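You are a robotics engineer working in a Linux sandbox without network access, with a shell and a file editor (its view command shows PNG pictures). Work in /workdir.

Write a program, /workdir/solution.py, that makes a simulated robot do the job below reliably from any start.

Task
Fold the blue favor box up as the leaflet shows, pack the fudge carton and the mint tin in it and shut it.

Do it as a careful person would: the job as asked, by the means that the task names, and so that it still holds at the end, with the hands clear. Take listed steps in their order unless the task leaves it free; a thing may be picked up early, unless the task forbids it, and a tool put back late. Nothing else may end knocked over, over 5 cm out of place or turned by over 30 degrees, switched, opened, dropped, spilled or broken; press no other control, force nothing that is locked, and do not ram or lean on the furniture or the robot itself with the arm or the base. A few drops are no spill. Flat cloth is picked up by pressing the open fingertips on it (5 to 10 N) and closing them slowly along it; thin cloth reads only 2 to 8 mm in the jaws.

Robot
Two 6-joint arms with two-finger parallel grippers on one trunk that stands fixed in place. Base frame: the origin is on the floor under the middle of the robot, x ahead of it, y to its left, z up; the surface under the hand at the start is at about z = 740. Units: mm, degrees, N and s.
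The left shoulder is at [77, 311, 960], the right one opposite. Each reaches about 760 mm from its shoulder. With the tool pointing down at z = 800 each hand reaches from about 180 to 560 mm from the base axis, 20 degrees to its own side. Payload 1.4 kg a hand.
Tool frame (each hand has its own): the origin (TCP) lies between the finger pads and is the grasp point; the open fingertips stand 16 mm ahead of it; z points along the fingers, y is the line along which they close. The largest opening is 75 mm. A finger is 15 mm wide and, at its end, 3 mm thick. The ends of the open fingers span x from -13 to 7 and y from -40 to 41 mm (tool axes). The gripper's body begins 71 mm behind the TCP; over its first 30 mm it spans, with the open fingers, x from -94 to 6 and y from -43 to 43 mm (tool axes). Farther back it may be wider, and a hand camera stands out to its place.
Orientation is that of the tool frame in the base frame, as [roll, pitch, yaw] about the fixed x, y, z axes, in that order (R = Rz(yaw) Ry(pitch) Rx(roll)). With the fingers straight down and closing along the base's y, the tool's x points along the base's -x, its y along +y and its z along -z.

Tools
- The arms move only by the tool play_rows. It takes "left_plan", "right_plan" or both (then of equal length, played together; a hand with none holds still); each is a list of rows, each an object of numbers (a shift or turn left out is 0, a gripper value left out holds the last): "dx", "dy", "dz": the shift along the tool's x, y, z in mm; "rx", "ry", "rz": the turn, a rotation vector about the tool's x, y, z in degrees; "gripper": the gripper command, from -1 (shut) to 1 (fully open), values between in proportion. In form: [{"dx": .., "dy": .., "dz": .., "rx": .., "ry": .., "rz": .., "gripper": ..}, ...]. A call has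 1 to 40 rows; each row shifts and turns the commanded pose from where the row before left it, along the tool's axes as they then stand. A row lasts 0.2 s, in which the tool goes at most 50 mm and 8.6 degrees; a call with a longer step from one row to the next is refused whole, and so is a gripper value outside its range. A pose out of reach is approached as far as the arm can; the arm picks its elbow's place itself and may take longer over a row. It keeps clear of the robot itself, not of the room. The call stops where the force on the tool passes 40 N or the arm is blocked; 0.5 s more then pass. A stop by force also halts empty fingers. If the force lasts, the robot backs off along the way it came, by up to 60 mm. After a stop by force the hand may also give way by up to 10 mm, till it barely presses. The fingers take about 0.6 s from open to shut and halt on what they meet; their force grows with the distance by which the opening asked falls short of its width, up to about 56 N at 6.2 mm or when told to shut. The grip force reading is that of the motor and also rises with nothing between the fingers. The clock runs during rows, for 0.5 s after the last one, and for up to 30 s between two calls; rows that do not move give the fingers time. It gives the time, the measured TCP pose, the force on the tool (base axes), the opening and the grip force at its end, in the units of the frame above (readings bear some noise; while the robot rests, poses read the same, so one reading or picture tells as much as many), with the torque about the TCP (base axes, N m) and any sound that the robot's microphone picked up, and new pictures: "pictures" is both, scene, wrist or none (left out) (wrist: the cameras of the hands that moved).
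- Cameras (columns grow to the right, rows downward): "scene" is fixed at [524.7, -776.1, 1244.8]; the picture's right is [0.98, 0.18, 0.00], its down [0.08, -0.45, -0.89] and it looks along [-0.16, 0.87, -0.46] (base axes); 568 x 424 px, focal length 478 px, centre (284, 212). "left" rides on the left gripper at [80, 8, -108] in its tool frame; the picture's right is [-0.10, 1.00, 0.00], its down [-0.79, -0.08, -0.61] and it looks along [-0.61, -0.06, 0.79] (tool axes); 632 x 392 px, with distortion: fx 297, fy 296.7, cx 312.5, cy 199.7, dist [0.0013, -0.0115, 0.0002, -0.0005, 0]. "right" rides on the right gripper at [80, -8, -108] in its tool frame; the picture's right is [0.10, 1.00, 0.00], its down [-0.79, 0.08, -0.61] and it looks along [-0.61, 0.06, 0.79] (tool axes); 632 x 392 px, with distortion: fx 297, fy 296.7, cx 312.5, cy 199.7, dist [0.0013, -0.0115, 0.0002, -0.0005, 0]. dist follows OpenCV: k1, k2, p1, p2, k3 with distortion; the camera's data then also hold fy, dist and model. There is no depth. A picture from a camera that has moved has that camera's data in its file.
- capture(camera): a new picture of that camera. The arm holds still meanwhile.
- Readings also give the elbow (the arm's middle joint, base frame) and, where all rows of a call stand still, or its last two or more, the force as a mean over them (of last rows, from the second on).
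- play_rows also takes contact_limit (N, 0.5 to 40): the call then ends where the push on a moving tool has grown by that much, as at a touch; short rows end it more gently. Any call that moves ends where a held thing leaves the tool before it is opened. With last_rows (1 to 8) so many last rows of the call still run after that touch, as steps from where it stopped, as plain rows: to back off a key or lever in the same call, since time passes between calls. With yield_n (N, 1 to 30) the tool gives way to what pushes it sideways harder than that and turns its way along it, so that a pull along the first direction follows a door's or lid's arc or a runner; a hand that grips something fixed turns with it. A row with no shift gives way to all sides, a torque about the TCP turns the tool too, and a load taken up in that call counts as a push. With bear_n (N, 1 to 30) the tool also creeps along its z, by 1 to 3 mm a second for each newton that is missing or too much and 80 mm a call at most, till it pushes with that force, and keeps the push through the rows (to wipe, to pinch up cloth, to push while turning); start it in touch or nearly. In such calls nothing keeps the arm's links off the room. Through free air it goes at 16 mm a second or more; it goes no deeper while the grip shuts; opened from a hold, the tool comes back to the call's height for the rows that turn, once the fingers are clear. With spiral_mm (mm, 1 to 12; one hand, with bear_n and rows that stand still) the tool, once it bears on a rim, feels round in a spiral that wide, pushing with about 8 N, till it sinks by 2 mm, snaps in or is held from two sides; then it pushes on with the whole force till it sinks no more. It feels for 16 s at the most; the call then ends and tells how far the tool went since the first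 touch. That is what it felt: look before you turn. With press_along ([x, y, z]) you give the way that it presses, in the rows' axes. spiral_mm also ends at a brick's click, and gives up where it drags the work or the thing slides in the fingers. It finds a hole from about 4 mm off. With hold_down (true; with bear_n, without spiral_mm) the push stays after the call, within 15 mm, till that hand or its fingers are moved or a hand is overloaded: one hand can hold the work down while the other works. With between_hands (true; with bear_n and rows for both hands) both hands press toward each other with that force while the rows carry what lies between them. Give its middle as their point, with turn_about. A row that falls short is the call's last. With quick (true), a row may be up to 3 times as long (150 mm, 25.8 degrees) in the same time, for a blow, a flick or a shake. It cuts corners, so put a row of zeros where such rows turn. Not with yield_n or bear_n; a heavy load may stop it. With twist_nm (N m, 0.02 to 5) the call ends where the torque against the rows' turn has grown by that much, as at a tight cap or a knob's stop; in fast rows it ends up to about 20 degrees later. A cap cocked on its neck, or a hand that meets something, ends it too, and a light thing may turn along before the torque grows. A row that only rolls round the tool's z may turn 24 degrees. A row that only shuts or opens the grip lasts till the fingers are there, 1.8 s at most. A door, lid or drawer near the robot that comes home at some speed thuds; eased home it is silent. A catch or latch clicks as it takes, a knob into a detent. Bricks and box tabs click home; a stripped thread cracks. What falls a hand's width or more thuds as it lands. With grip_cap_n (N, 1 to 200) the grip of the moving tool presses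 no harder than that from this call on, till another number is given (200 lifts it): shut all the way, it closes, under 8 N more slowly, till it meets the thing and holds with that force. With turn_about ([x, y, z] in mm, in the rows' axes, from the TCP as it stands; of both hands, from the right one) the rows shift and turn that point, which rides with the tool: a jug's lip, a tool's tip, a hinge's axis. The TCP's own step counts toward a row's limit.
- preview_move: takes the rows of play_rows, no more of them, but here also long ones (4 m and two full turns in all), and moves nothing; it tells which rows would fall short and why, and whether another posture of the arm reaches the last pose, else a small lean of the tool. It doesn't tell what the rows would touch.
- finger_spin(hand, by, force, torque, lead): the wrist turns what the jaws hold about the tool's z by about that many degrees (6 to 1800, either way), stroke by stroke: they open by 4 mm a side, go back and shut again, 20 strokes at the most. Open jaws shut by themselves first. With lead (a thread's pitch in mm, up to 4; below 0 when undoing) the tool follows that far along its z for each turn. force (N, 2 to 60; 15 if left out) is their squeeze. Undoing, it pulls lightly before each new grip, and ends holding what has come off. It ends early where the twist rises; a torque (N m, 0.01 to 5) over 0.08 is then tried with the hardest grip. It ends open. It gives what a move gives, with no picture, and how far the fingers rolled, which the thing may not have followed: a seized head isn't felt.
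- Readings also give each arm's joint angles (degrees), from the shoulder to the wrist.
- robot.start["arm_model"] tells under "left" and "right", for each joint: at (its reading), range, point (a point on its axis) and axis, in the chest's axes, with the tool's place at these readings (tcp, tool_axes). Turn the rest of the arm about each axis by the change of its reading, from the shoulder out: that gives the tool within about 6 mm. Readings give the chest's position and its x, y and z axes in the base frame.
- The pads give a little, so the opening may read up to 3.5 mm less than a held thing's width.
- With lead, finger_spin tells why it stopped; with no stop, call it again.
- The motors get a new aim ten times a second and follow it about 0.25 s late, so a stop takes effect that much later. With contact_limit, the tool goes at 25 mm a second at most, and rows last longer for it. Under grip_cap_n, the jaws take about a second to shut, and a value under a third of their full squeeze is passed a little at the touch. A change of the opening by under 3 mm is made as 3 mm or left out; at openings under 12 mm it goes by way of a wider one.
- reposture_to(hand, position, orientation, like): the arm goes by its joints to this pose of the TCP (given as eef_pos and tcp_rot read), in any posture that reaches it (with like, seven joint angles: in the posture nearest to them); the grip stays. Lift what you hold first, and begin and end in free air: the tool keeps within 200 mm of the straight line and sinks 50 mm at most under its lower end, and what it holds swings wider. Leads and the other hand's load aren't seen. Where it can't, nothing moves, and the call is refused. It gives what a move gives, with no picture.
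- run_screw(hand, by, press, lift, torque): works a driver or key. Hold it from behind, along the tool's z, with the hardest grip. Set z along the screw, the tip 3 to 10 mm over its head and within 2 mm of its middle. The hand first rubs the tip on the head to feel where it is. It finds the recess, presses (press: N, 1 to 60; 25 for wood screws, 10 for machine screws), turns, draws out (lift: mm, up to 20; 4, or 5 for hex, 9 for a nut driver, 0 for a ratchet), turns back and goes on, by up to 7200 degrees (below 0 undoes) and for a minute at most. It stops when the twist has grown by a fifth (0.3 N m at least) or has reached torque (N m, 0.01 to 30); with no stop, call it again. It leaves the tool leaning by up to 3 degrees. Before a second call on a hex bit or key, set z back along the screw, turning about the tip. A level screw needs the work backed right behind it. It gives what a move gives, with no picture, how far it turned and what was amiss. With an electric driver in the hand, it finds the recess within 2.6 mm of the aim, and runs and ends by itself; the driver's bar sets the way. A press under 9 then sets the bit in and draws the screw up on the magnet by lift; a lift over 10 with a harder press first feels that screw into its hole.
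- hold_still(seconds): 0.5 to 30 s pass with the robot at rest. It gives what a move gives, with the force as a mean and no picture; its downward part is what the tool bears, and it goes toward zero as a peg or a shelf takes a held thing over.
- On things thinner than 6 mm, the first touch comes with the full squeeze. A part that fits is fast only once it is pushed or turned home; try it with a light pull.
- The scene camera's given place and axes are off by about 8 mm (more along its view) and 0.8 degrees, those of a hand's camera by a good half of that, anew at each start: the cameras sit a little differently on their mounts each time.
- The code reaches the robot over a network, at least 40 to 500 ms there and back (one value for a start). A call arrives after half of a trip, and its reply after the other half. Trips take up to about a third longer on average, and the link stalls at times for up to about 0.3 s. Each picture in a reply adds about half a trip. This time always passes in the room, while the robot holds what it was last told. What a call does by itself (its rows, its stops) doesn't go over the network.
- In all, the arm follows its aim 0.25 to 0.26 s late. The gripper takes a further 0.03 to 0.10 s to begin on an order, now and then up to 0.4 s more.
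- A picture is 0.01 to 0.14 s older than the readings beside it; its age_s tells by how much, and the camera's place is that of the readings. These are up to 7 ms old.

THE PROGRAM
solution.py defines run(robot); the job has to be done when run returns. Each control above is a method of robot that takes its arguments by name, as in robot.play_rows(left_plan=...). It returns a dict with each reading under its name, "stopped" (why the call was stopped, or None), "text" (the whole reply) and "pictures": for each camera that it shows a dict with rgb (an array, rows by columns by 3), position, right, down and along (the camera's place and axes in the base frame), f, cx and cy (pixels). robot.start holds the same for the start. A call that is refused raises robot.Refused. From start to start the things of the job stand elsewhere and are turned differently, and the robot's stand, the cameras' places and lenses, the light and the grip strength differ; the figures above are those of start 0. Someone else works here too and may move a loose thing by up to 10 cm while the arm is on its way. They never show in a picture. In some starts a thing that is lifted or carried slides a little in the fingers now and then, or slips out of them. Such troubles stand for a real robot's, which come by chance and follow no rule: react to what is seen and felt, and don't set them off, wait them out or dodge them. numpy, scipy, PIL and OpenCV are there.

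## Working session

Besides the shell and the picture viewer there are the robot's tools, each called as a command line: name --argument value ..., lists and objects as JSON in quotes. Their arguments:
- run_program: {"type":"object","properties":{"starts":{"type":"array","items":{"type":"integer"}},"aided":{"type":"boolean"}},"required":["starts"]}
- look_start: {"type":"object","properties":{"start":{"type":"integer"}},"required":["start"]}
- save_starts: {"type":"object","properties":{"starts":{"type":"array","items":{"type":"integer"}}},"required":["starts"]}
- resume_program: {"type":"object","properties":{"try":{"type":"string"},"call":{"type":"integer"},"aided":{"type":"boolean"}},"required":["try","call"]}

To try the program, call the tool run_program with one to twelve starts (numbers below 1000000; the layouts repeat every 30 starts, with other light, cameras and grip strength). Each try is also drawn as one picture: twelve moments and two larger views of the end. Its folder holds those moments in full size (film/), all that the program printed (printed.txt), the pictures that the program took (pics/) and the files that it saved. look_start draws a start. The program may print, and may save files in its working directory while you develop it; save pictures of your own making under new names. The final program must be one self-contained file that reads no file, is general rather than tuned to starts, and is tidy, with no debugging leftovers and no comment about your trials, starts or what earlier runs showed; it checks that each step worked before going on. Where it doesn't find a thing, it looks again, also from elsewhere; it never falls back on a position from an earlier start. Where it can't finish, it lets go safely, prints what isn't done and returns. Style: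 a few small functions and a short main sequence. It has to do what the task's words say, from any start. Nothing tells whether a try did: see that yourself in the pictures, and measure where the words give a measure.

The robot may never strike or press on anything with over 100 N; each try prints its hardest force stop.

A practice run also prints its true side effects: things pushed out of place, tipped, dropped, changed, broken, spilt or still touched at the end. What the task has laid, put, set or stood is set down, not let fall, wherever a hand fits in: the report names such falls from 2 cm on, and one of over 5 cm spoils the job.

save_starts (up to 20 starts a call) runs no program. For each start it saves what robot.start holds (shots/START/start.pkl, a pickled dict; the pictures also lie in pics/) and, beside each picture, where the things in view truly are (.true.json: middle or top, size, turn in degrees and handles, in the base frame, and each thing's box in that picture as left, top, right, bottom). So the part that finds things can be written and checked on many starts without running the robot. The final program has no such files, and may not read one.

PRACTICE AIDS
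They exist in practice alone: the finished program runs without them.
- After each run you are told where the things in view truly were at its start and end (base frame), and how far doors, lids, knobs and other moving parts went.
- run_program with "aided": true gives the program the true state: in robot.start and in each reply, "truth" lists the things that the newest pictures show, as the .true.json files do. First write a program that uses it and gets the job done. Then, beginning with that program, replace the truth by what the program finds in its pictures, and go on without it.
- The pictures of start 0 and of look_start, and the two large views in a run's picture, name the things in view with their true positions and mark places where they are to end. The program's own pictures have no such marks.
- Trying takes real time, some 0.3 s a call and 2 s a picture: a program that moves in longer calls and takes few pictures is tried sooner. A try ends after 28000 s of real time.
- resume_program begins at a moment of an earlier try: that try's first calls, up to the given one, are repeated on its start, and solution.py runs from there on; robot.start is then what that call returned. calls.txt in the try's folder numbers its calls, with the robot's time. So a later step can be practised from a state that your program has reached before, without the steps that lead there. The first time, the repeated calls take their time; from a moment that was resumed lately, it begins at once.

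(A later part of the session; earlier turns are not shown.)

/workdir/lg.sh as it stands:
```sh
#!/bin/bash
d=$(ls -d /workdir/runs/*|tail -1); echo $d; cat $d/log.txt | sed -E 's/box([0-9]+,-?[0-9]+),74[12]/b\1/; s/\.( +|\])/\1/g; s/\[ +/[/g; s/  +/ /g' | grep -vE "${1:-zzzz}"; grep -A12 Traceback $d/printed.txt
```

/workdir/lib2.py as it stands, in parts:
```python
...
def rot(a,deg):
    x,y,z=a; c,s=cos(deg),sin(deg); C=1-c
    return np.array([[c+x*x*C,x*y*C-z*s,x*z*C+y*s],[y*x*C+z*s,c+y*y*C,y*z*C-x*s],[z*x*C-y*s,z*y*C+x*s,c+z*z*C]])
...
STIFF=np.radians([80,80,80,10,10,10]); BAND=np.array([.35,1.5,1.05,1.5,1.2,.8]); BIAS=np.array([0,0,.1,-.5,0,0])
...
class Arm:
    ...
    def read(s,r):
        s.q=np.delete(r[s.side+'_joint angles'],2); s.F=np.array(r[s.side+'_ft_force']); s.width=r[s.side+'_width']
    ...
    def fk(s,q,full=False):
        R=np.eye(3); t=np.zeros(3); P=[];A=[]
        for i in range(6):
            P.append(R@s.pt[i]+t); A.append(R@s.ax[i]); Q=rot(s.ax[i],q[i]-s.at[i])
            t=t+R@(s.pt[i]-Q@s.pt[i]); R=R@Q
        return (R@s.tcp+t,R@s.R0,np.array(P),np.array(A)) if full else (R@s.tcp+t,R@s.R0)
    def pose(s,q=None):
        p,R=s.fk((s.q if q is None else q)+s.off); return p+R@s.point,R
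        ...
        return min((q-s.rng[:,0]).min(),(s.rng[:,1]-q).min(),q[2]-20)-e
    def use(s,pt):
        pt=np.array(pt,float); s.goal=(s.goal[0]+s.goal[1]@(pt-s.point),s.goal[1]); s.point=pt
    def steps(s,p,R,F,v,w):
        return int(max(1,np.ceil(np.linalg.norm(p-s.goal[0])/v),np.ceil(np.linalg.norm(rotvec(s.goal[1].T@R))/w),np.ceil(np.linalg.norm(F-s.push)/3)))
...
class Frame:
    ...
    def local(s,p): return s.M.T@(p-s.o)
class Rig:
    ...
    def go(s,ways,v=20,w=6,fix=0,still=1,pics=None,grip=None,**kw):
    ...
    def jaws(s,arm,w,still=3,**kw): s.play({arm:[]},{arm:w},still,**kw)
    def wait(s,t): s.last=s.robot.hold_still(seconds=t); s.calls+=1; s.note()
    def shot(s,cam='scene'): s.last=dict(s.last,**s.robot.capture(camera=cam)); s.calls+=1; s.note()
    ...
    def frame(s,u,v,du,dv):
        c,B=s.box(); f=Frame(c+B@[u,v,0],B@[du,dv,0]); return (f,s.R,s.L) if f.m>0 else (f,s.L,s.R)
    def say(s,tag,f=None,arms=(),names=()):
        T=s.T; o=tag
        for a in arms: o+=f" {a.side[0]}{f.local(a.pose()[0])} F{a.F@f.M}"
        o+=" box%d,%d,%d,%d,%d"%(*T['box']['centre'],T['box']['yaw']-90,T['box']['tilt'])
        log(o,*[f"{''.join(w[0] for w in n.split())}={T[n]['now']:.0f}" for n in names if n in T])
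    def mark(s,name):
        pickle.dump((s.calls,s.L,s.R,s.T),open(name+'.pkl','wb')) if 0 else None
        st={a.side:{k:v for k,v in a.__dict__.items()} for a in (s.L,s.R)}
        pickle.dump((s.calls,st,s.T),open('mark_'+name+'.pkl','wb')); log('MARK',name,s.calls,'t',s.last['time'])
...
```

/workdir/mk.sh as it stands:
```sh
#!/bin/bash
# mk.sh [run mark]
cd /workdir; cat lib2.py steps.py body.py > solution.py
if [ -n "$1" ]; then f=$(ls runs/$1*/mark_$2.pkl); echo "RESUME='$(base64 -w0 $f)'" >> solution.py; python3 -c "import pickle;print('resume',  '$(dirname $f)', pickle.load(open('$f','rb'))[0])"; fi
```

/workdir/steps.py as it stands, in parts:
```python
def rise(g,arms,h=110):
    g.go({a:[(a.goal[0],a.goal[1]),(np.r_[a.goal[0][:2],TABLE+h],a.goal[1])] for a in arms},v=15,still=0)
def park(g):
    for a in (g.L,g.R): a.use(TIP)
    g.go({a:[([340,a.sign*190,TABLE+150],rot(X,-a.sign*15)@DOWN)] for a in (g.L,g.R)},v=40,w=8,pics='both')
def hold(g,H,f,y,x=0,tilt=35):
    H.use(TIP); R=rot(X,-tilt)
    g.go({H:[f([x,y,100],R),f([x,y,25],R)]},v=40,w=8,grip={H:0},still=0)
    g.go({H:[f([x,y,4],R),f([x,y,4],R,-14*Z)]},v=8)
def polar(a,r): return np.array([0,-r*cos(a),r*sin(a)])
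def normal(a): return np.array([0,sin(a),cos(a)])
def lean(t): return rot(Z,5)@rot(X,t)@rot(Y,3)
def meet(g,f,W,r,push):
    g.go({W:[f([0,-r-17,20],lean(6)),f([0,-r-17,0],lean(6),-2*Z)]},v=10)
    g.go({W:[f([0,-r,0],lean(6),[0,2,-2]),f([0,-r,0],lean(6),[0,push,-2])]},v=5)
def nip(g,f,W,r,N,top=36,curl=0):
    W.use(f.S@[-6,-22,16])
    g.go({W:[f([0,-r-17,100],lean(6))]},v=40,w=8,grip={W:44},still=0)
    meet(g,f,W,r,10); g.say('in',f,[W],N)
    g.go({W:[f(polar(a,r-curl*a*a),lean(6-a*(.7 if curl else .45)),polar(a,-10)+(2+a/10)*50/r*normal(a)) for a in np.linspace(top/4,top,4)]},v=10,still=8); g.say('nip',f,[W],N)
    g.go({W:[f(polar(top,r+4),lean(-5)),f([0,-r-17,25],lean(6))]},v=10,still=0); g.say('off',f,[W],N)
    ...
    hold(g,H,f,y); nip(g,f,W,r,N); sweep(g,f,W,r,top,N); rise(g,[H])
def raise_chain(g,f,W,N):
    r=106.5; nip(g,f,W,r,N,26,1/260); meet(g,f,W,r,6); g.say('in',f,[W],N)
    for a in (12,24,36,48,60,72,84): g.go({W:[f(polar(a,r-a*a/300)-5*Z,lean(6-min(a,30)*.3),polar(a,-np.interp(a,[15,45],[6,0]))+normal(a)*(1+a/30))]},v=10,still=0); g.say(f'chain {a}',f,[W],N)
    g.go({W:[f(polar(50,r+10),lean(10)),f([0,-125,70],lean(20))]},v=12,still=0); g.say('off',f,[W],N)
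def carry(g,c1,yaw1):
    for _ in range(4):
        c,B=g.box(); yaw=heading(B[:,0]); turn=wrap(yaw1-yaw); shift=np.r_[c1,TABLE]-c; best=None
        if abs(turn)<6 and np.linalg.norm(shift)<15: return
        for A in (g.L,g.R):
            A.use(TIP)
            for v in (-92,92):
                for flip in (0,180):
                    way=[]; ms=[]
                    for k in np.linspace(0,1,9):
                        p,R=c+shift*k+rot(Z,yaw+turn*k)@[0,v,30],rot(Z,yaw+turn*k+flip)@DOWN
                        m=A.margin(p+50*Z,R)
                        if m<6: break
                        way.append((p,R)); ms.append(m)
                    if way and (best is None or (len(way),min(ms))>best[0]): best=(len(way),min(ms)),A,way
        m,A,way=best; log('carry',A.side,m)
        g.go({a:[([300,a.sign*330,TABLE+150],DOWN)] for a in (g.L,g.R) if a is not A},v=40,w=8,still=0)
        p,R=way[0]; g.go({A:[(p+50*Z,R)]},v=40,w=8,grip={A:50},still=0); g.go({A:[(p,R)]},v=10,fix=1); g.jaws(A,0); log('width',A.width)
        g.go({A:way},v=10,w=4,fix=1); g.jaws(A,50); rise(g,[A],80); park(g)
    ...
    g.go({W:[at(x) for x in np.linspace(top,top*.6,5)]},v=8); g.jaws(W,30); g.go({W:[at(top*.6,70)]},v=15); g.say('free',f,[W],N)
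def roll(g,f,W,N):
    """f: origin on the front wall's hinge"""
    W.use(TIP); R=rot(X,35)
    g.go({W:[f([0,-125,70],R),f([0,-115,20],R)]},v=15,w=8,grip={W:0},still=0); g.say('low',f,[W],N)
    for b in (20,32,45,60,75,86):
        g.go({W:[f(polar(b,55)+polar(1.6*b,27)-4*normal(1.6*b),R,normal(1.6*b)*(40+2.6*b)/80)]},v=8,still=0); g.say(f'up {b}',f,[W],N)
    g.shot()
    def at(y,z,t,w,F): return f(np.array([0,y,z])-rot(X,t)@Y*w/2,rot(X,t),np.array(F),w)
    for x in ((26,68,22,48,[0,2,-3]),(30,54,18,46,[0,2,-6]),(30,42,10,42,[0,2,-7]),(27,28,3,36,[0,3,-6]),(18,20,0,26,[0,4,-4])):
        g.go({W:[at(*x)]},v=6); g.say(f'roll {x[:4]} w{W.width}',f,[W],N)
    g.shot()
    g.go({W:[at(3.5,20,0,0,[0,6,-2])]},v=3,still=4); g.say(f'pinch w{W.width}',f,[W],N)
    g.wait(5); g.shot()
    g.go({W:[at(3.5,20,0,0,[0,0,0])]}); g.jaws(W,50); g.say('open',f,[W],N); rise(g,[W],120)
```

```bash
cd /workdir && ./lg.sh '^(gripped|held|free|ear [0-9])'
```

```text
/workdir/runs/038_start0
ears b346,83,-269,0 ls=88 rs=86 lfe=89 rfe=89 fw=0 wt=-0 iw=-0
MARK ears 92 t 206.7
in l[-5 -103 -1] F[-5 -11 6] b346,83,-269,0 fw=-0 wt=-0 iw=-0
nip l[-3 -85 44] F[-6 -12 4] b346,80,-270,0 fw=7 wt=23 iw=15
off l[-3 -125 22] F[0 1 2] b346,80,-270,0 fw=-0 wt=6 iw=-1
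in l[-4 -101 -1] F[-5 -8 4] b346,80,-270,0 fw=-0 wt=5 iw=-2
chain 12 l[-2 -99 17] F[-0 -7 -2] b346,80,-270,0 fw=3 wt=12 iw=4
chain 24 l[1 -93 36] F[-0 -5 -3] b346,80,-270,0 fw=9 wt=17 iw=8
chain 36 l[0 -84 54] F[-0 -4 -3] b346,80,-270,0 fw=18 wt=20 iw=10
chain 48 l[0 -72 70] F[-0 -4 -3] b346,80,-270,0 fw=29 wt=20 iw=10
chain 60 l[-0 -54 80] F[-4 -6 2] b346,80,-270,0 fw=34 wt=28 iw=14
chain 72 l[-1 -29 83] F[-5 -6 2] b346,80,-270,0 fw=36 wt=51 iw=14
chain 84 l[-1 -4 77] F[-4 -6 1] b346,80,-270,0 fw=40 wt=75 iw=12
off l[-2 -125 64] F[-1 1 2] b346,80,-270,0 fw=15 wt=36 iw=1
MARK lifted 109 t 238.2
low l[-3 -114 17] F[-0 -2 4] b346,80,-270,0 ls=86 rs=86 lfe=89 rfe=89 fw=15 wt=36 iw=1
up 20 l[-2 -74 30] F[5 -2 -3] b346,80,-270,0 ls=86 rs=86 lfe=89 rfe=89 fw=15 wt=36 iw=1
up 32 l[-3 -64 47] F[4 -2 -3] b346,80,-270,0 ls=86 rs=86 lfe=89 rfe=89 fw=23 wt=39 iw=1
up 45 l[-0 -47 64] F[1 -3 -4] b346,80,-270,0 ls=86 rs=86 lfe=89 rfe=89 fw=34 wt=49 iw=3
up 60 l[4 -23 78] F[-0 -4 -2] b346,80,-270,0 ls=85 rs=86 lfe=89 rfe=89 fw=39 wt=67 iw=7
up 75 l[4 -2 77] F[2 -4 -1] b346,80,-270,0 ls=85 rs=86 lfe=89 rfe=89 fw=49 wt=74 iw=8
up 86 l[4 13 73] F[-4 -3 2] b346,80,-270,0 ls=85 rs=86 lfe=89 rfe=89 fw=58 wt=79 iw=9
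roll (26, 68, 22, 48) w47.9 l[3 8 60] F[-5 -3 3] b346,80,-270,0 ls=85 rs=86 lfe=89 rfe=89 fw=19 wt=107 iw=11
roll (30, 54, 18, 46) w44.8 l[4 12 42] F[-4 -2 5] b346,80,-270,0 ls=85 rs=86 lfe=90 rfe=90 fw=13 wt=128 iw=10
roll (30, 42, 10, 42) w41.7 l[2 14 31] F[-5 -2 3] b346,80,-270,0 ls=85 rs=86 lfe=99 rfe=99 fw=12 wt=140 iw=10
roll (27, 28, 3, 36) w35.7 l[2 14 22] F[-4 -3 4] b346,80,-270,0 ls=85 rs=85 lfe=106 rfe=106 fw=9 wt=149 iw=9
roll (18, 20, 0, 26) w26.0 l[3 13 19] F[-3 -6 5] b346,80,-270,0 ls=84 rs=83 lfe=116 rfe=116 fw=12 wt=153 iw=9
pinch w0.0 l[2 10 19] F[1 -0 5] b346,80,-270,0 ls=82 rs=81 lfe=127 rfe=126 fw=18 wt=156 iw=7
open l[-1 3 16] F[1 1 2] b346,80,-270,0 ls=80 rs=80 lfe=99 rfe=99 fw=6 wt=154 iw=5
rolled b346,80,-270,0 ls=80 rs=80 lfe=90 rfe=89 fw=22 wt=94 iw=2
MARK rolled 131 t 273.5
```

```bash
cd /workdir
python3 - <<'E'
s=open('/workdir/lib2.py').read()
s=s.replace("""o+=f" {a.side[0]}{f.local(a.pose()[0])} F{a.F@f.M}\"""","""o+=f" {a.side[0]}{f.local(a.pose()[0])} g{f.local(a.goal[0])[1:]} E{(a.load()@f.M)[1:]}\"""")
s=s.replace("    def use(s,pt):","""    def load(s):
        pp,RR,P,A=s.fk(s.q,True); J=np.cross(A,pp+RR@s.point-P)/1000; w=1/(STIFF*BAND)
        return np.linalg.lstsq(J*w[:,None],w*STIFF*(s.qc-BIAS-BAND*s.dir-s.q),rcond=None)[0]
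    def use(s,pt):""")
open('/workdir/lib2.py','w').write(s)
s=open('/workdir/steps.py').read()
a=s.index('def raise_chain'); b=s.index('def carry')
s=s[:a]+'''def raise_chain(g,f,W,N):
    r=106.5; nip(g,f,W,r,N,24,1/260); meet(g,f,W,r,6); g.say('in',f,[W],N)
    for a in (12,24,36,48,60,72,84,96): g.go({W:[f(polar(a,r-1.5)-np.interp(a,[0,60],[5,10])*Z,lean(6),polar(a,-np.interp(a,[12,40],[5,0]))+normal(a)*1.5)]},v=10,still=0); g.say(f'chain {a}',f,[W],N)
    g.go({W:[f(polar(60,r),lean(10)),f([0,-125,100],lean(20))]},v=12,still=0); g.say('off',f,[W],N)
'''+s[b:]
a=s.index('def roll')
s=s[:a]+'''def roll(g,f,W,N):
    """f: origin on the front wall's hinge"""
    W.use(TIP)
    def at(y,z,t,w,F=(0,0)): return f(np.array([0,y,z])-rot(X,t)@Y*w/2,rot(X,t),np.r_[0,F],w)
    g.go({W:[at(-80,120,25,52),at(-75,74,25,52)]},v=15,w=8,still=0); g.say('low',f,[W],N)
    for x in ((-45,78,25,52,[1,0]),(-20,88,25,52,[1.5,0]),(8,91,25,52,[2,0]),(24,82,25,52,[3,-2]),(34,70,25,52,[2,-3]),(38,56,20,50,[1,-4]),(35,42,12,43,[1,-4]),(29,30,4,35,[2,-3]),(19,22,0,24,[3,-2])):
        g.go({W:[at(*x)]},v=6); g.say(f'roll {x[:4]} w{W.width}',f,[W],N)
    g.shot()
    g.go({W:[at(3.5,20,0,0,[3,-2])]},v=3,still=4); g.say(f'pinch w{W.width}',f,[W],N)
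    g.wait(5); g.shot()
    g.go({W:[at(3.5,20,0,0)]}); g.jaws(W,50); g.say('open',f,[W],N); rise(g,[W],120)
'''
open('/workdir/steps.py','w').write(s)
E
cat > body.py <<'E'
def main(g):
    N=['left side','right side','left front ear','right front ear','front wall','wall top','inner wall']
    f,W,H=g.frame(61.5,0,-1,0); hold(g,H,f,82); raise_chain(g,f,W,N[4:]); g.mark('lifted')
    roll(g,f,W,N); rise(g,[H]); park(g); g.say('rolled',None,[],N); g.mark('rolled')
E
./mk.sh 038 ears
```

```text
resume runs/038_start0 92
```

resume_program --try "runs/038_start0" --call 92 --aided true

```text
start 0: the program ran to its end; ended at 275 s after 37 calls; force stops 0; side effects: none; picture: runs/039_start0/film.png
truly, at the start (base frame, mm): blue favor box middle [403.0, -22.0, 741.0], turned 106.0 degrees; fudge carton middle [449.0, 230.0, 749.0], turned -125.0 degrees; blue favor box inside top [401.0, -22.0, 743.0], turned 106.0 degrees; mint tin middle [407.0, -253.0, 749.0], turned -165.0 degrees; blue favor box left lid wing middle [264.0, -165.0, 741.0], turned to 0.0 degrees (shut 90.0, open 0.0); blue favor box left back ear middle [349.0, -153.0, 741.0], turned to 0.0 degrees (shut 90.0, open 0.0); blue favor box lid middle [240.0, -67.0, 741.0], turned to -0.0 degrees (shut 90.0, open 0.0); blue favor box back wall middle [319.0, -45.0, 741.0], turned to -0.0 degrees (shut 90.0, open 0.0); blue favor box left side middle [433.0, -130.0, 741.0], turned to -0.0 degrees (shut 90.0, open 0.0); blue favor box lid flap middle [165.0, -88.0, 741.0], turned to -0.0 degrees (shut 90.0, open 0.0); blue favor box right lid wing middle [210.0, 29.0, 741.0], turned to 0.0 degrees (shut 90.0, open 0.0); blue favor box left front ear middle [517.0,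 -106.0, 741.0], turned to -0.0 degrees (shut 90.0, open 0.0); blue favor box right back ear middle [289.0, 63.0, 741.0], turned to 0.0 degrees (shut 90.0, open 0.0); blue favor box front wall middle [487.0, 1.0, 741.0], turned to -0.0 degrees (shut 90.0, open 0.0); blue favor box right side middle [373.0, 86.0, 741.0], turned to -0.0 degrees (shut 90.0, open 0.0); blue favor box wall top middle [515.0, 9.0, 741.0], turned to -0.0 degrees (shut 90.0, open 0.0)
truly, at the end (base frame, mm): blue favor box middle [347.0, 80.0, 741.0], turned -180.0 degrees; fudge carton middle [424.0, 273.0, 749.0], turned 177.0 degrees; blue favor box inside top [347.0, 78.0, 743.0], turned -180.0 degrees; mint tin middle [407.0, -253.0, 749.0], turned -165.0 degrees; blue favor box inner wall middle [346.0, 193.0, 807.0], turned to 1.3 degrees (shut 90.0, open 0.0); blue favor box wall top middle [347.0, 176.0, 784.0], turned to 1.2 degrees (shut 90.0, open 0.0); blue favor box front wall middle [347.0, 158.0, 762.0], turned to 51.2 degrees (shut 90.0, open 0.0); blue favor box right front ear middle [288.0, 139.0, 769.0], turned to 88.8 degrees (shut 90.0, open 0.0); blue favor box left front ear middle [406.0, 139.0, 769.0], turned to 89.5 degrees (shut 90.0, open 0.0); blue favor box lid flap middle [347.0, -167.0, 742.0], turned to -0.0 degrees (shut 90.0, open 0.0); blue favor box lid middle [347.0, -89.0, 742.0], turned to -0.1 degrees (shut 90.0, open 0.0); blue favor box right side middle [258.0, 80.0, 767.0], turned to 86.1 degrees (shut 90.0, open 0.0); blue favor box left side middle [435.0, 80.0, 767.0], turned to 85.4 degrees (shut 90.0, open 0.0); blue favor box right lid wing middle [246.0, -92.0, 742.0], turned to 0.2 degrees (shut 90.0, open 0.0); blue favor box left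 lid wing middle [448.0, -92.0, 742.0], turned to 0.2 degrees (shut 90.0, open 0.0); blue favor box back wall middle [347.0, -7.0, 742.0], turned to 0.1 degrees (shut 90.0, open 0.0)
truly, parts that move: blue favor box left lid wing turns from 90 (shut) to 0 (open) degrees: 0 at the start, 0 to 0.3 on the way, 0.2 at the end; blue favor box left back ear turns from 90 (shut) to 0 (open) degrees: 0 at the start, -14.5 to 0 on the way, -14.1 at the end; blue favor box lid turns from 90 (shut) to 0 (open) degrees: -0 at the start, -0.1 to 0.2 on the way, -0.1 at the end; blue favor box back wall turns from 90 (shut) to 0 (open) degrees: -0 at the start, -0.2 to 1.5 on the way, 0.1 at the end; blue favor box left side turns from 90 (shut) to 0 (open) degrees: -0 at the start, -0 to 91.9 on the way, 85.4 at the end; blue favor box lid flap turns from 90 (shut) to 0 (open) degrees: -0 at the start, -0 to -0 on the way, -0 at the end; blue favor box right lid wing turns from 90 (shut) to 0 (open) degrees: 0 at the start, 0 to 0.2 on the way, 0.2 at the end; blue favor box left front ear turns from 90 (shut) to 0 (open) degrees: -0 at the start, -11.1 to 150.7 on the way, 89.5 at the end
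```

```bash
cd /workdir && ./lg.sh
```

```text
/workdir/runs/039_start0
in l[-4 -103 -1] g[-107 0] E[9 -2] b346,83,-269,0 fw=0 wt=-0 iw=0
nip l[-3 -89 39] g[-95 42] E[9 -1] b346,80,-270,0 fw=9 wt=15 iw=14
off l[-1 -123 22] g[-124 25] E[-0 2] b347,80,-270,0 fw=0 wt=-0 iw=0
in l[-5 -106 -1] g[-107 0] E[6 -2] b347,80,-270,0 fw=0 wt=-0 iw=0
chain 12 l[-5 -101 15] g[-103 16] E[5 0] b347,80,-270,0 fw=5 wt=4 iw=3
chain 24 l[-5 -96 35] g[-96 36] E[3 -0] b347,80,-270,0 fw=11 wt=9 iw=8
chain 36 l[-5 -88 53] g[-85 54] E[2 -0] b347,80,-270,0 fw=20 wt=11 iw=9
chain 48 l[-5 -77 69] g[-70 69] E[3 -0] b347,80,-270,0 fw=30 wt=11 iw=10
chain 60 l[-5 -60 84] g[-53 81] E[3 -1] b347,80,-270,0 fw=42 wt=11 iw=10
chain 72 l[-5 -38 93] g[-32 90] E[3 -2] b347,80,-270,0 fw=56 wt=11 iw=10
chain 84 l[-3 -14 93] g[-11 94] E[2 -0] b347,80,-270,0 fw=73 wt=8 iw=7
chain 96 l[-3 11 93] g[11 94] E[1 0] b347,80,-270,0 fw=89 wt=7 iw=6
off l[3 -125 98] g[-125 100] E[0 0] b347,80,-270,0 fw=42 wt=1 iw=1
MARK lifted 110 t 240.2
low l[-5 -100 58] g[-99 63] E[0 1] b347,80,-270,0 ls=86 rs=86 lfe=90 rfe=89 fw=40 wt=1 iw=1
roll (-45, 78, 25, 52) w51.9 l[-1 -65 65] g[-69 67] E[-1 1] b347,80,-270,0 ls=86 rs=86 lfe=90 rfe=89 fw=40 wt=1 iw=1
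roll (-20, 88, 25, 52) w51.9 l[4 -37 78] g[-44 77] E[-1 1] b347,80,-270,0 ls=86 rs=86 lfe=90 rfe=89 fw=48 wt=1 iw=1
roll (8, 91, 25, 52) w52.1 l[2 -10 80] g[-16 80] E[-1 2] b347,80,-270,0 ls=86 rs=86 lfe=90 rfe=89 fw=62 wt=2 iw=1
roll (24, 82, 25, 52) w52.1 l[-1 3 65] g[0 71] E[1 1] b347,80,-270,0 ls=86 rs=86 lfe=90 rfe=89 fw=66 wt=2 iw=1
roll (34, 70, 25, 52) w52.1 l[-3 7 51] g[10 59] E[1 0] b347,80,-270,0 ls=86 rs=86 lfe=90 rfe=89 fw=65 wt=1 iw=1
roll (38, 56, 20, 50) w49.1 l[-2 9 38] g[15 47] E[1 -1] b347,80,-270,0 ls=86 rs=86 lfe=90 rfe=89 fw=65 wt=2 iw=1
roll (35, 42, 12, 43) w43.3 l[-1 9 32] g[14 38] E[2 -3] b347,80,-270,0 ls=86 rs=86 lfe=90 rfe=89 fw=70 wt=2 iw=2
roll (29, 30, 4, 35) w35.6 l[-1 11 31] g[12 29] E[2 -5] b347,80,-270,0 ls=86 rs=86 lfe=90 rfe=89 fw=77 wt=3 iw=2
roll (19, 22, 0, 24) w24.5 l[-1 11 30] g[7 22] E[3 -6] b347,80,-270,0 ls=86 rs=86 lfe=90 rfe=89 fw=84 wt=2 iw=0
pinch w2.2 l[0 4 30] g[3 20] E[4 -8] b347,80,-270,0 ls=85 rs=86 lfe=95 rfe=96 fw=91 wt=-1 iw=-2
open l[0 3 32] g[3 20] E[1 -8] b347,80,-270,0 ls=85 rs=86 lfe=90 rfe=89 fw=74 wt=2 iw=1
rolled b347,80,-270,0 ls=85 rs=86 lfe=90 rfe=89 fw=51 wt=1 iw=1
MARK rolled 129 t 275.2
```

```bash
cd /workdir && ls && cat mk.sh lg.sh && wc -l lib2.py steps.py body.py
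```

```text
body.py
cal0.py
cal1.py
d1.py
dry.py
fit0.py
kc.py
kin.py
lg.sh
lib0.py
lib1.py
lib2.py
mk.sh
mont.py
pics
runs
shots
solution.py
start0
steps.py
t.py
t2.py
v
#!/bin/bash
# mk.sh [run mark]
cd /workdir; cat lib2.py steps.py body.py > solution.py
if [ -n "$1" ]; then f=$(ls runs/$1*/mark_$2.pkl); echo "RESUME='$(base64 -w0 $f)'" >> solution.py; python3 -c "import pickle;print('resume',  '$(dirname $f)', pickle.load(open('$f','rb'))[0])"; fi
#!/bin/bash
d=$(ls -d /workdir/runs/*|tail -1); echo $d; cat $d/log.txt | sed -E 's/box([0-9]+,-?[0-9]+),74[12]/b\1/; s/\.( +|\])/\1/g; s/\[ +/[/g; s/  +/ /g' | grep -vE "${1:-zzzz}"; grep -A12 Traceback $d/printed.txt
  150 lib2.py
   77 steps.py
    4 body.py
  231 total
```

```bash
cd /workdir && cat lib2.py
```

```text
import numpy as np, cv2, pickle
from scipy.spatial.transform import Rotation as Rot
np.set_printoptions(precision=0, suppress=True, linewidth=200)
X,Y,Z=np.eye(3); O=np.zeros(3)
def log(*a): open('log.txt','a').write(' '.join(map(str,a))+'\n')
def rpy(a): return Rot.from_euler('xyz', a, degrees=True).as_matrix()
def rot(a,deg):
    x,y,z=a; c,s=cos(deg),sin(deg); C=1-c
    return np.array([[c+x*x*C,x*y*C-z*s,x*z*C+y*s],[y*x*C+z*s,c+y*y*C,y*z*C-x*s],[z*x*C-y*s,z*y*C+x*s,c+z*z*C]])
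def cos(a): return np.cos(np.radians(a))
def sin(a): return np.sin(np.radians(a))
def wrap(a,m=360): return (a+m/2)%m-m/2
def heading(d): return np.degrees(np.arctan2(d[1],d[0]))
def rotvec(R): return Rot.from_matrix(R).as_rotvec(degrees=True)
DOWN=np.diag([-1.,1,-1]); TIP=np.array([0,0,16.]); TABLE=740.
STIFF=np.radians([80,80,80,10,10,10]); BAND=np.array([.35,1.5,1.05,1.5,1.2,.8]); BIAS=np.array([0,0,.1,-.5,0,0])
class Failed(Exception): pass
class Arm:
    w=75
    def __init__(s,st,side):
        s.side=side; s.sign=1 if side=='left' else -1
        m=st['arm_model'][side]; k=[0,1,3,4,5,6]
        s.at=np.array(m['at'])[k]; s.rng=np.array(m['range'])[k]
        s.pt=np.array(m['point'])[k]+st['chest position']; s.ax=np.array(m['axis'])[k]
        s.ax/=np.linalg.norm(s.ax,axis=1)[:,None]
        s.tcp=np.array(m['tcp'])+st['chest position']; s.R0=Rot.from_matrix(np.array(m['tool_axes']).T).as_matrix()
        s.off=np.zeros(6); s.point=TIP; s.dir=np.zeros(6); s.sync(st)
    def read(s,r):
        s.q=np.delete(r[s.side+'_joint angles'],2); s.F=np.array(r[s.side+'_ft_force']); s.width=r[s.side+'_width']
    def sync(s,r):
        s.read(r); s.cmd=(np.array(r[s.side+'_eef_pos']),rpy(r[s.side+'_tcp_rot']))
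        s.qd=s.q.copy(); s.qc=s.q.copy(); s.anchor=s.q.copy(); s.push=O; s.goal=s.pose()
    def fk(s,q,full=False):
        R=np.eye(3); t=np.zeros(3); P=[];A=[]
        for i in range(6):
            P.append(R@s.pt[i]+t); A.append(R@s.ax[i]); Q=rot(s.ax[i],q[i]-s.at[i])
            t=t+R@(s.pt[i]-Q@s.pt[i]); R=R@Q
        return (R@s.tcp+t,R@s.R0,np.array(P),np.array(A)) if full else (R@s.tcp+t,R@s.R0)
    def pose(s,q=None):
        p,R=s.fk((s.q if q is None else q)+s.off); return p+R@s.point,R
    def ik(s,p,R,q0=None):
        q=np.array(s.qd if q0 is None else q0,float)+s.off; p=p-R@s.point
        for _ in range(40):
            pp,RR,P,A=s.fk(q,True); e=np.r_[(p-pp)/200,np.radians(rotvec(R@RR.T))]
            if np.linalg.norm(e)<2e-4: break
            J=np.vstack([np.cross(A,pp-P).T/200,A.T]); d=J.T@np.linalg.solve(J@J.T+1e-3*np.eye(6),e)
            q=np.clip(q+np.degrees(d)*min(1,0.5/max(1e-9,np.abs(d).max())),s.rng[:,0]+s.off+[5,5,12,4,4,3],s.rng[:,1]+s.off-4)
        return q-s.off,np.linalg.norm(e)*200
    def margin(s,p,R):
        a=heading(p-s.pt[0]); q,e=s.ik(p,R,[-s.sign*a,45,80,60,90,np.clip(s.sign*wrap(heading(R@[-1,0,0])-a),-110,110)])
        return min((q-s.rng[:,0]).min(),(s.rng[:,1]-q).min(),q[2]-20)-e
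    def load(s):
        pp,RR,P,A=s.fk(s.q,True); J=np.cross(A,pp+RR@s.point-P)/1000; w=1/(STIFF*BAND)
        return np.linalg.lstsq(J*w[:,None],w*STIFF*(s.qc-BIAS-BAND*s.dir-s.q),rcond=None)[0]
    def use(s,pt):
        pt=np.array(pt,float); s.goal=(s.goal[0]+s.goal[1]@(pt-s.point),s.goal[1]); s.point=pt
    def steps(s,p,R,F,v,w):
        return int(max(1,np.ceil(np.linalg.norm(p-s.goal[0])/v),np.ceil(np.linalg.norm(rotvec(s.goal[1].T@R))/w),np.ceil(np.linalg.norm(F-s.push)/3)))
    def step(s,p,R,F,k):
        p0,R0=s.goal; s.goal=(p0+(p-p0)*k,R0@Rot.from_rotvec(rotvec(R0.T@R)*k,degrees=True).as_matrix()); s.push=s.push+(F-s.push)*k
        s.qd,e=s.ik(*s.goal)
        if e>8: raise Failed(f'IK {s.side} {s.goal[0]} {e:.0f} {s.qd}')
        d=s.qd-s.anchor; mv=np.abs(d)>.12
        s.dir[mv]=np.sign(d[mv]); s.anchor[mv]=s.qd[mv]
        pp,RR,P,A=s.fk(s.qd,True)
        return s.rows(s.qd+BIAS+BAND*s.dir+np.cross(A,pp+RR@s.point-P)@s.push/1000/STIFF)
    def rows(s,qc):
        s.qc=qc=np.clip(qc,s.rng[:,0]+1,s.rng[:,1]-1); p,R=s.fk(qc); p0,R0=s.cmd; rv=rotvec(R0.T@R)
        n=int(max(1,np.ceil(np.linalg.norm(p-p0)/49),np.ceil(np.linalg.norm(rv)/8.5))); out=[]
        for i in range(n):
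            l=(R0@Rot.from_rotvec(rv*i/n,degrees=True).as_matrix()).T@(p-p0)/n
            out.append(dict(zip(('dx','dy','dz','rx','ry','rz'),map(float,np.r_[l,rv/n]))))
        s.cmd=(p,R); return out
    def nudge(s,tol=.15):
        e=s.qd-s.q; qc=s.qc.copy()
        for j in range(6):
            if abs(e[j])>tol*(1,1,1,2,2,4)[j]:
                if np.sign(e[j])==s.dir[j]: qc[j]+=e[j]
                else: s.dir[j]=np.sign(e[j]); qc[j]+=e[j]+1.6*BAND[j]*s.dir[j]
        s.anchor=s.qd.copy(); return s.rows(qc)
class Frame:
    """x along the hinge (away from the robot), y inward, z up; mirrored for the left hand."""
    def __init__(s,origin,inward):
        a=np.cross(inward,Z); s.m=1 if a[0]>0 else -1
        s.o=np.array(origin,float); s.M=np.c_[a*s.m,inward,Z]; s.S=np.diag([1.,s.m,1])
    def __call__(s,p,R=np.eye(3),F=O,w=None): return s.o+s.M@p,s.M@R@DOWN@s.S,s.M@F,w
    def local(s,p): return s.M.T@(p-s.o)
class Rig:
    def __init__(s,robot):
        s.robot=robot; s.L=Arm(robot.start,'left'); s.R=Arm(robot.start,'right'); s.last=robot.start; s.log=[]; s.calls=0; s.T={}; s.note()
    def note(s):
        s.L.read(s.last); s.R.read(s.last)
        s.T.update({t['name'].replace('blue favor box','').strip() or 'box':t for t in s.last.get('truth',[])})
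        s.log.append(dict(r=s.last,qc=(s.L.qc,s.R.qc),qd=(s.L.qd,s.R.qd)))
    def play(s,plans,grip=None,still=0,pics=None,**kw):
        n=max(map(len,plans.values()))+still
        P={a.side+'_plan':rows+[{'dx':0.} for _ in range(n-len(rows))] for a,rows in plans.items()}
        for a,w in (grip or {}).items(): P[a.side+'_plan'][0]['gripper']=float(w/37.5-1); a.w=w
        for i in range(0,n,40):
            s.last=s.robot.play_rows(**{k:r[i:i+40] for k,r in P.items()},**({'pictures':pics} if pics and i+40>=n else {}),**kw); s.calls+=1
            s.note()
            for k in s.last['text'].splitlines():
                if 'sound' in k or 'heard' in k or 'click' in k: log('SOUND',k)
            if s.last['stopped']:
                for a in plans: a.sync(s.last)
                raise Failed('STOP '+s.last['stopped'])
    def go(s,ways,v=20,w=6,fix=0,still=1,pics=None,grip=None,**kw):
        P={a:[] for a in ways}
        for i in range(max(map(len,ways.values()))):
            now={a:(np.array(y[i][0],float),y[i][1],np.array(y[i][2] if len(y[i])>2 else O)) for a,y in ways.items() if i<len(y)}
            n=max(a.steps(*x,v,w) for a,x in now.items())
            for j in range(n):
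                for a,x in now.items():
                    P[a]+=a.step(*x,1/(n-j))
                    if len(ways[a][i])>3 and ways[a][i][3] is not None: a.w+=(ways[a][i][3]-a.w)/(n-j); P[a][-1]['gripper']=float(a.w/37.5-1)
                m=max(map(len,P.values()))
                for r in P.values(): r+=[{'dx':0.} for _ in range(m-len(r))]
        s.play(P,grip,still,None if fix else pics,**kw)
        for i in range(fix): s.play({a:a.nudge() for a in ways},still=1,pics=pics if i==fix-1 else None)
    def jaws(s,arm,w,still=3,**kw): s.play({arm:[]},{arm:w},still,**kw)
    def wait(s,t): s.last=s.robot.hold_still(seconds=t); s.calls+=1; s.note()
    def shot(s,cam='scene'): s.last=dict(s.last,**s.robot.capture(camera=cam)); s.calls+=1; s.note()
    def box(s):
        b=s.T['box']; return np.r_[b['centre'][:2],TABLE],rot(Z,b['yaw']-90)
    def frame(s,u,v,du,dv):
        c,B=s.box(); f=Frame(c+B@[u,v,0],B@[du,dv,0]); return (f,s.R,s.L) if f.m>0 else (f,s.L,s.R)
    def say(s,tag,f=None,arms=(),names=()):
        T=s.T; o=tag
        for a in arms: o+=f" {a.side[0]}{f.local(a.pose()[0])} g{f.local(a.goal[0])[1:]} E{(a.load()@f.M)[1:]}"
        o+=" box%d,%d,%d,%d,%d"%(*T['box']['centre'],T['box']['yaw']-90,T['box']['tilt'])
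        log(o,*[f"{''.join(w[0] for w in n.split())}={T[n]['now']:.0f}" for n in names if n in T])
    def mark(s,name):
        pickle.dump((s.calls,s.L,s.R,s.T),open(name+'.pkl','wb')) if 0 else None
        st={a.side:{k:v for k,v in a.__dict__.items()} for a in (s.L,s.R)}
        pickle.dump((s.calls,st,s.T),open('mark_'+name+'.pkl','wb')); log('MARK',name,s.calls,'t',s.last['time'])
    def dump(s): pickle.dump((s.robot.start,s.log),open('log.pkl','wb'))
RESUME=None
def begin(robot):
    if RESUME:
        import base64
        calls,st,T=pickle.loads(base64.b64decode(RESUME)); g=Rig.__new__(Rig); g.robot=robot; g.last=robot.start; g.log=[]; g.calls=calls; g.T=T
        g.L,g.R=Arm.__new__(Arm),Arm.__new__(Arm); g.L.__dict__=st['left']; g.R.__dict__=st['right']; g.note(); return g
    g=Rig(robot); g.L.off=np.array([-0.47,0.84,-1.23,1.53,0.6,0.51]); g.R.off=np.array([-0.61,1.61,-2.46,2.77,0.1,-4.29])
    for a in (g.L,g.R): a.goal=a.pose()
    return g
def run(robot):
    g=begin(robot)
    try: main(g)
    except Failed as e: log('FAILED',e)
    finally: g.dump()
```

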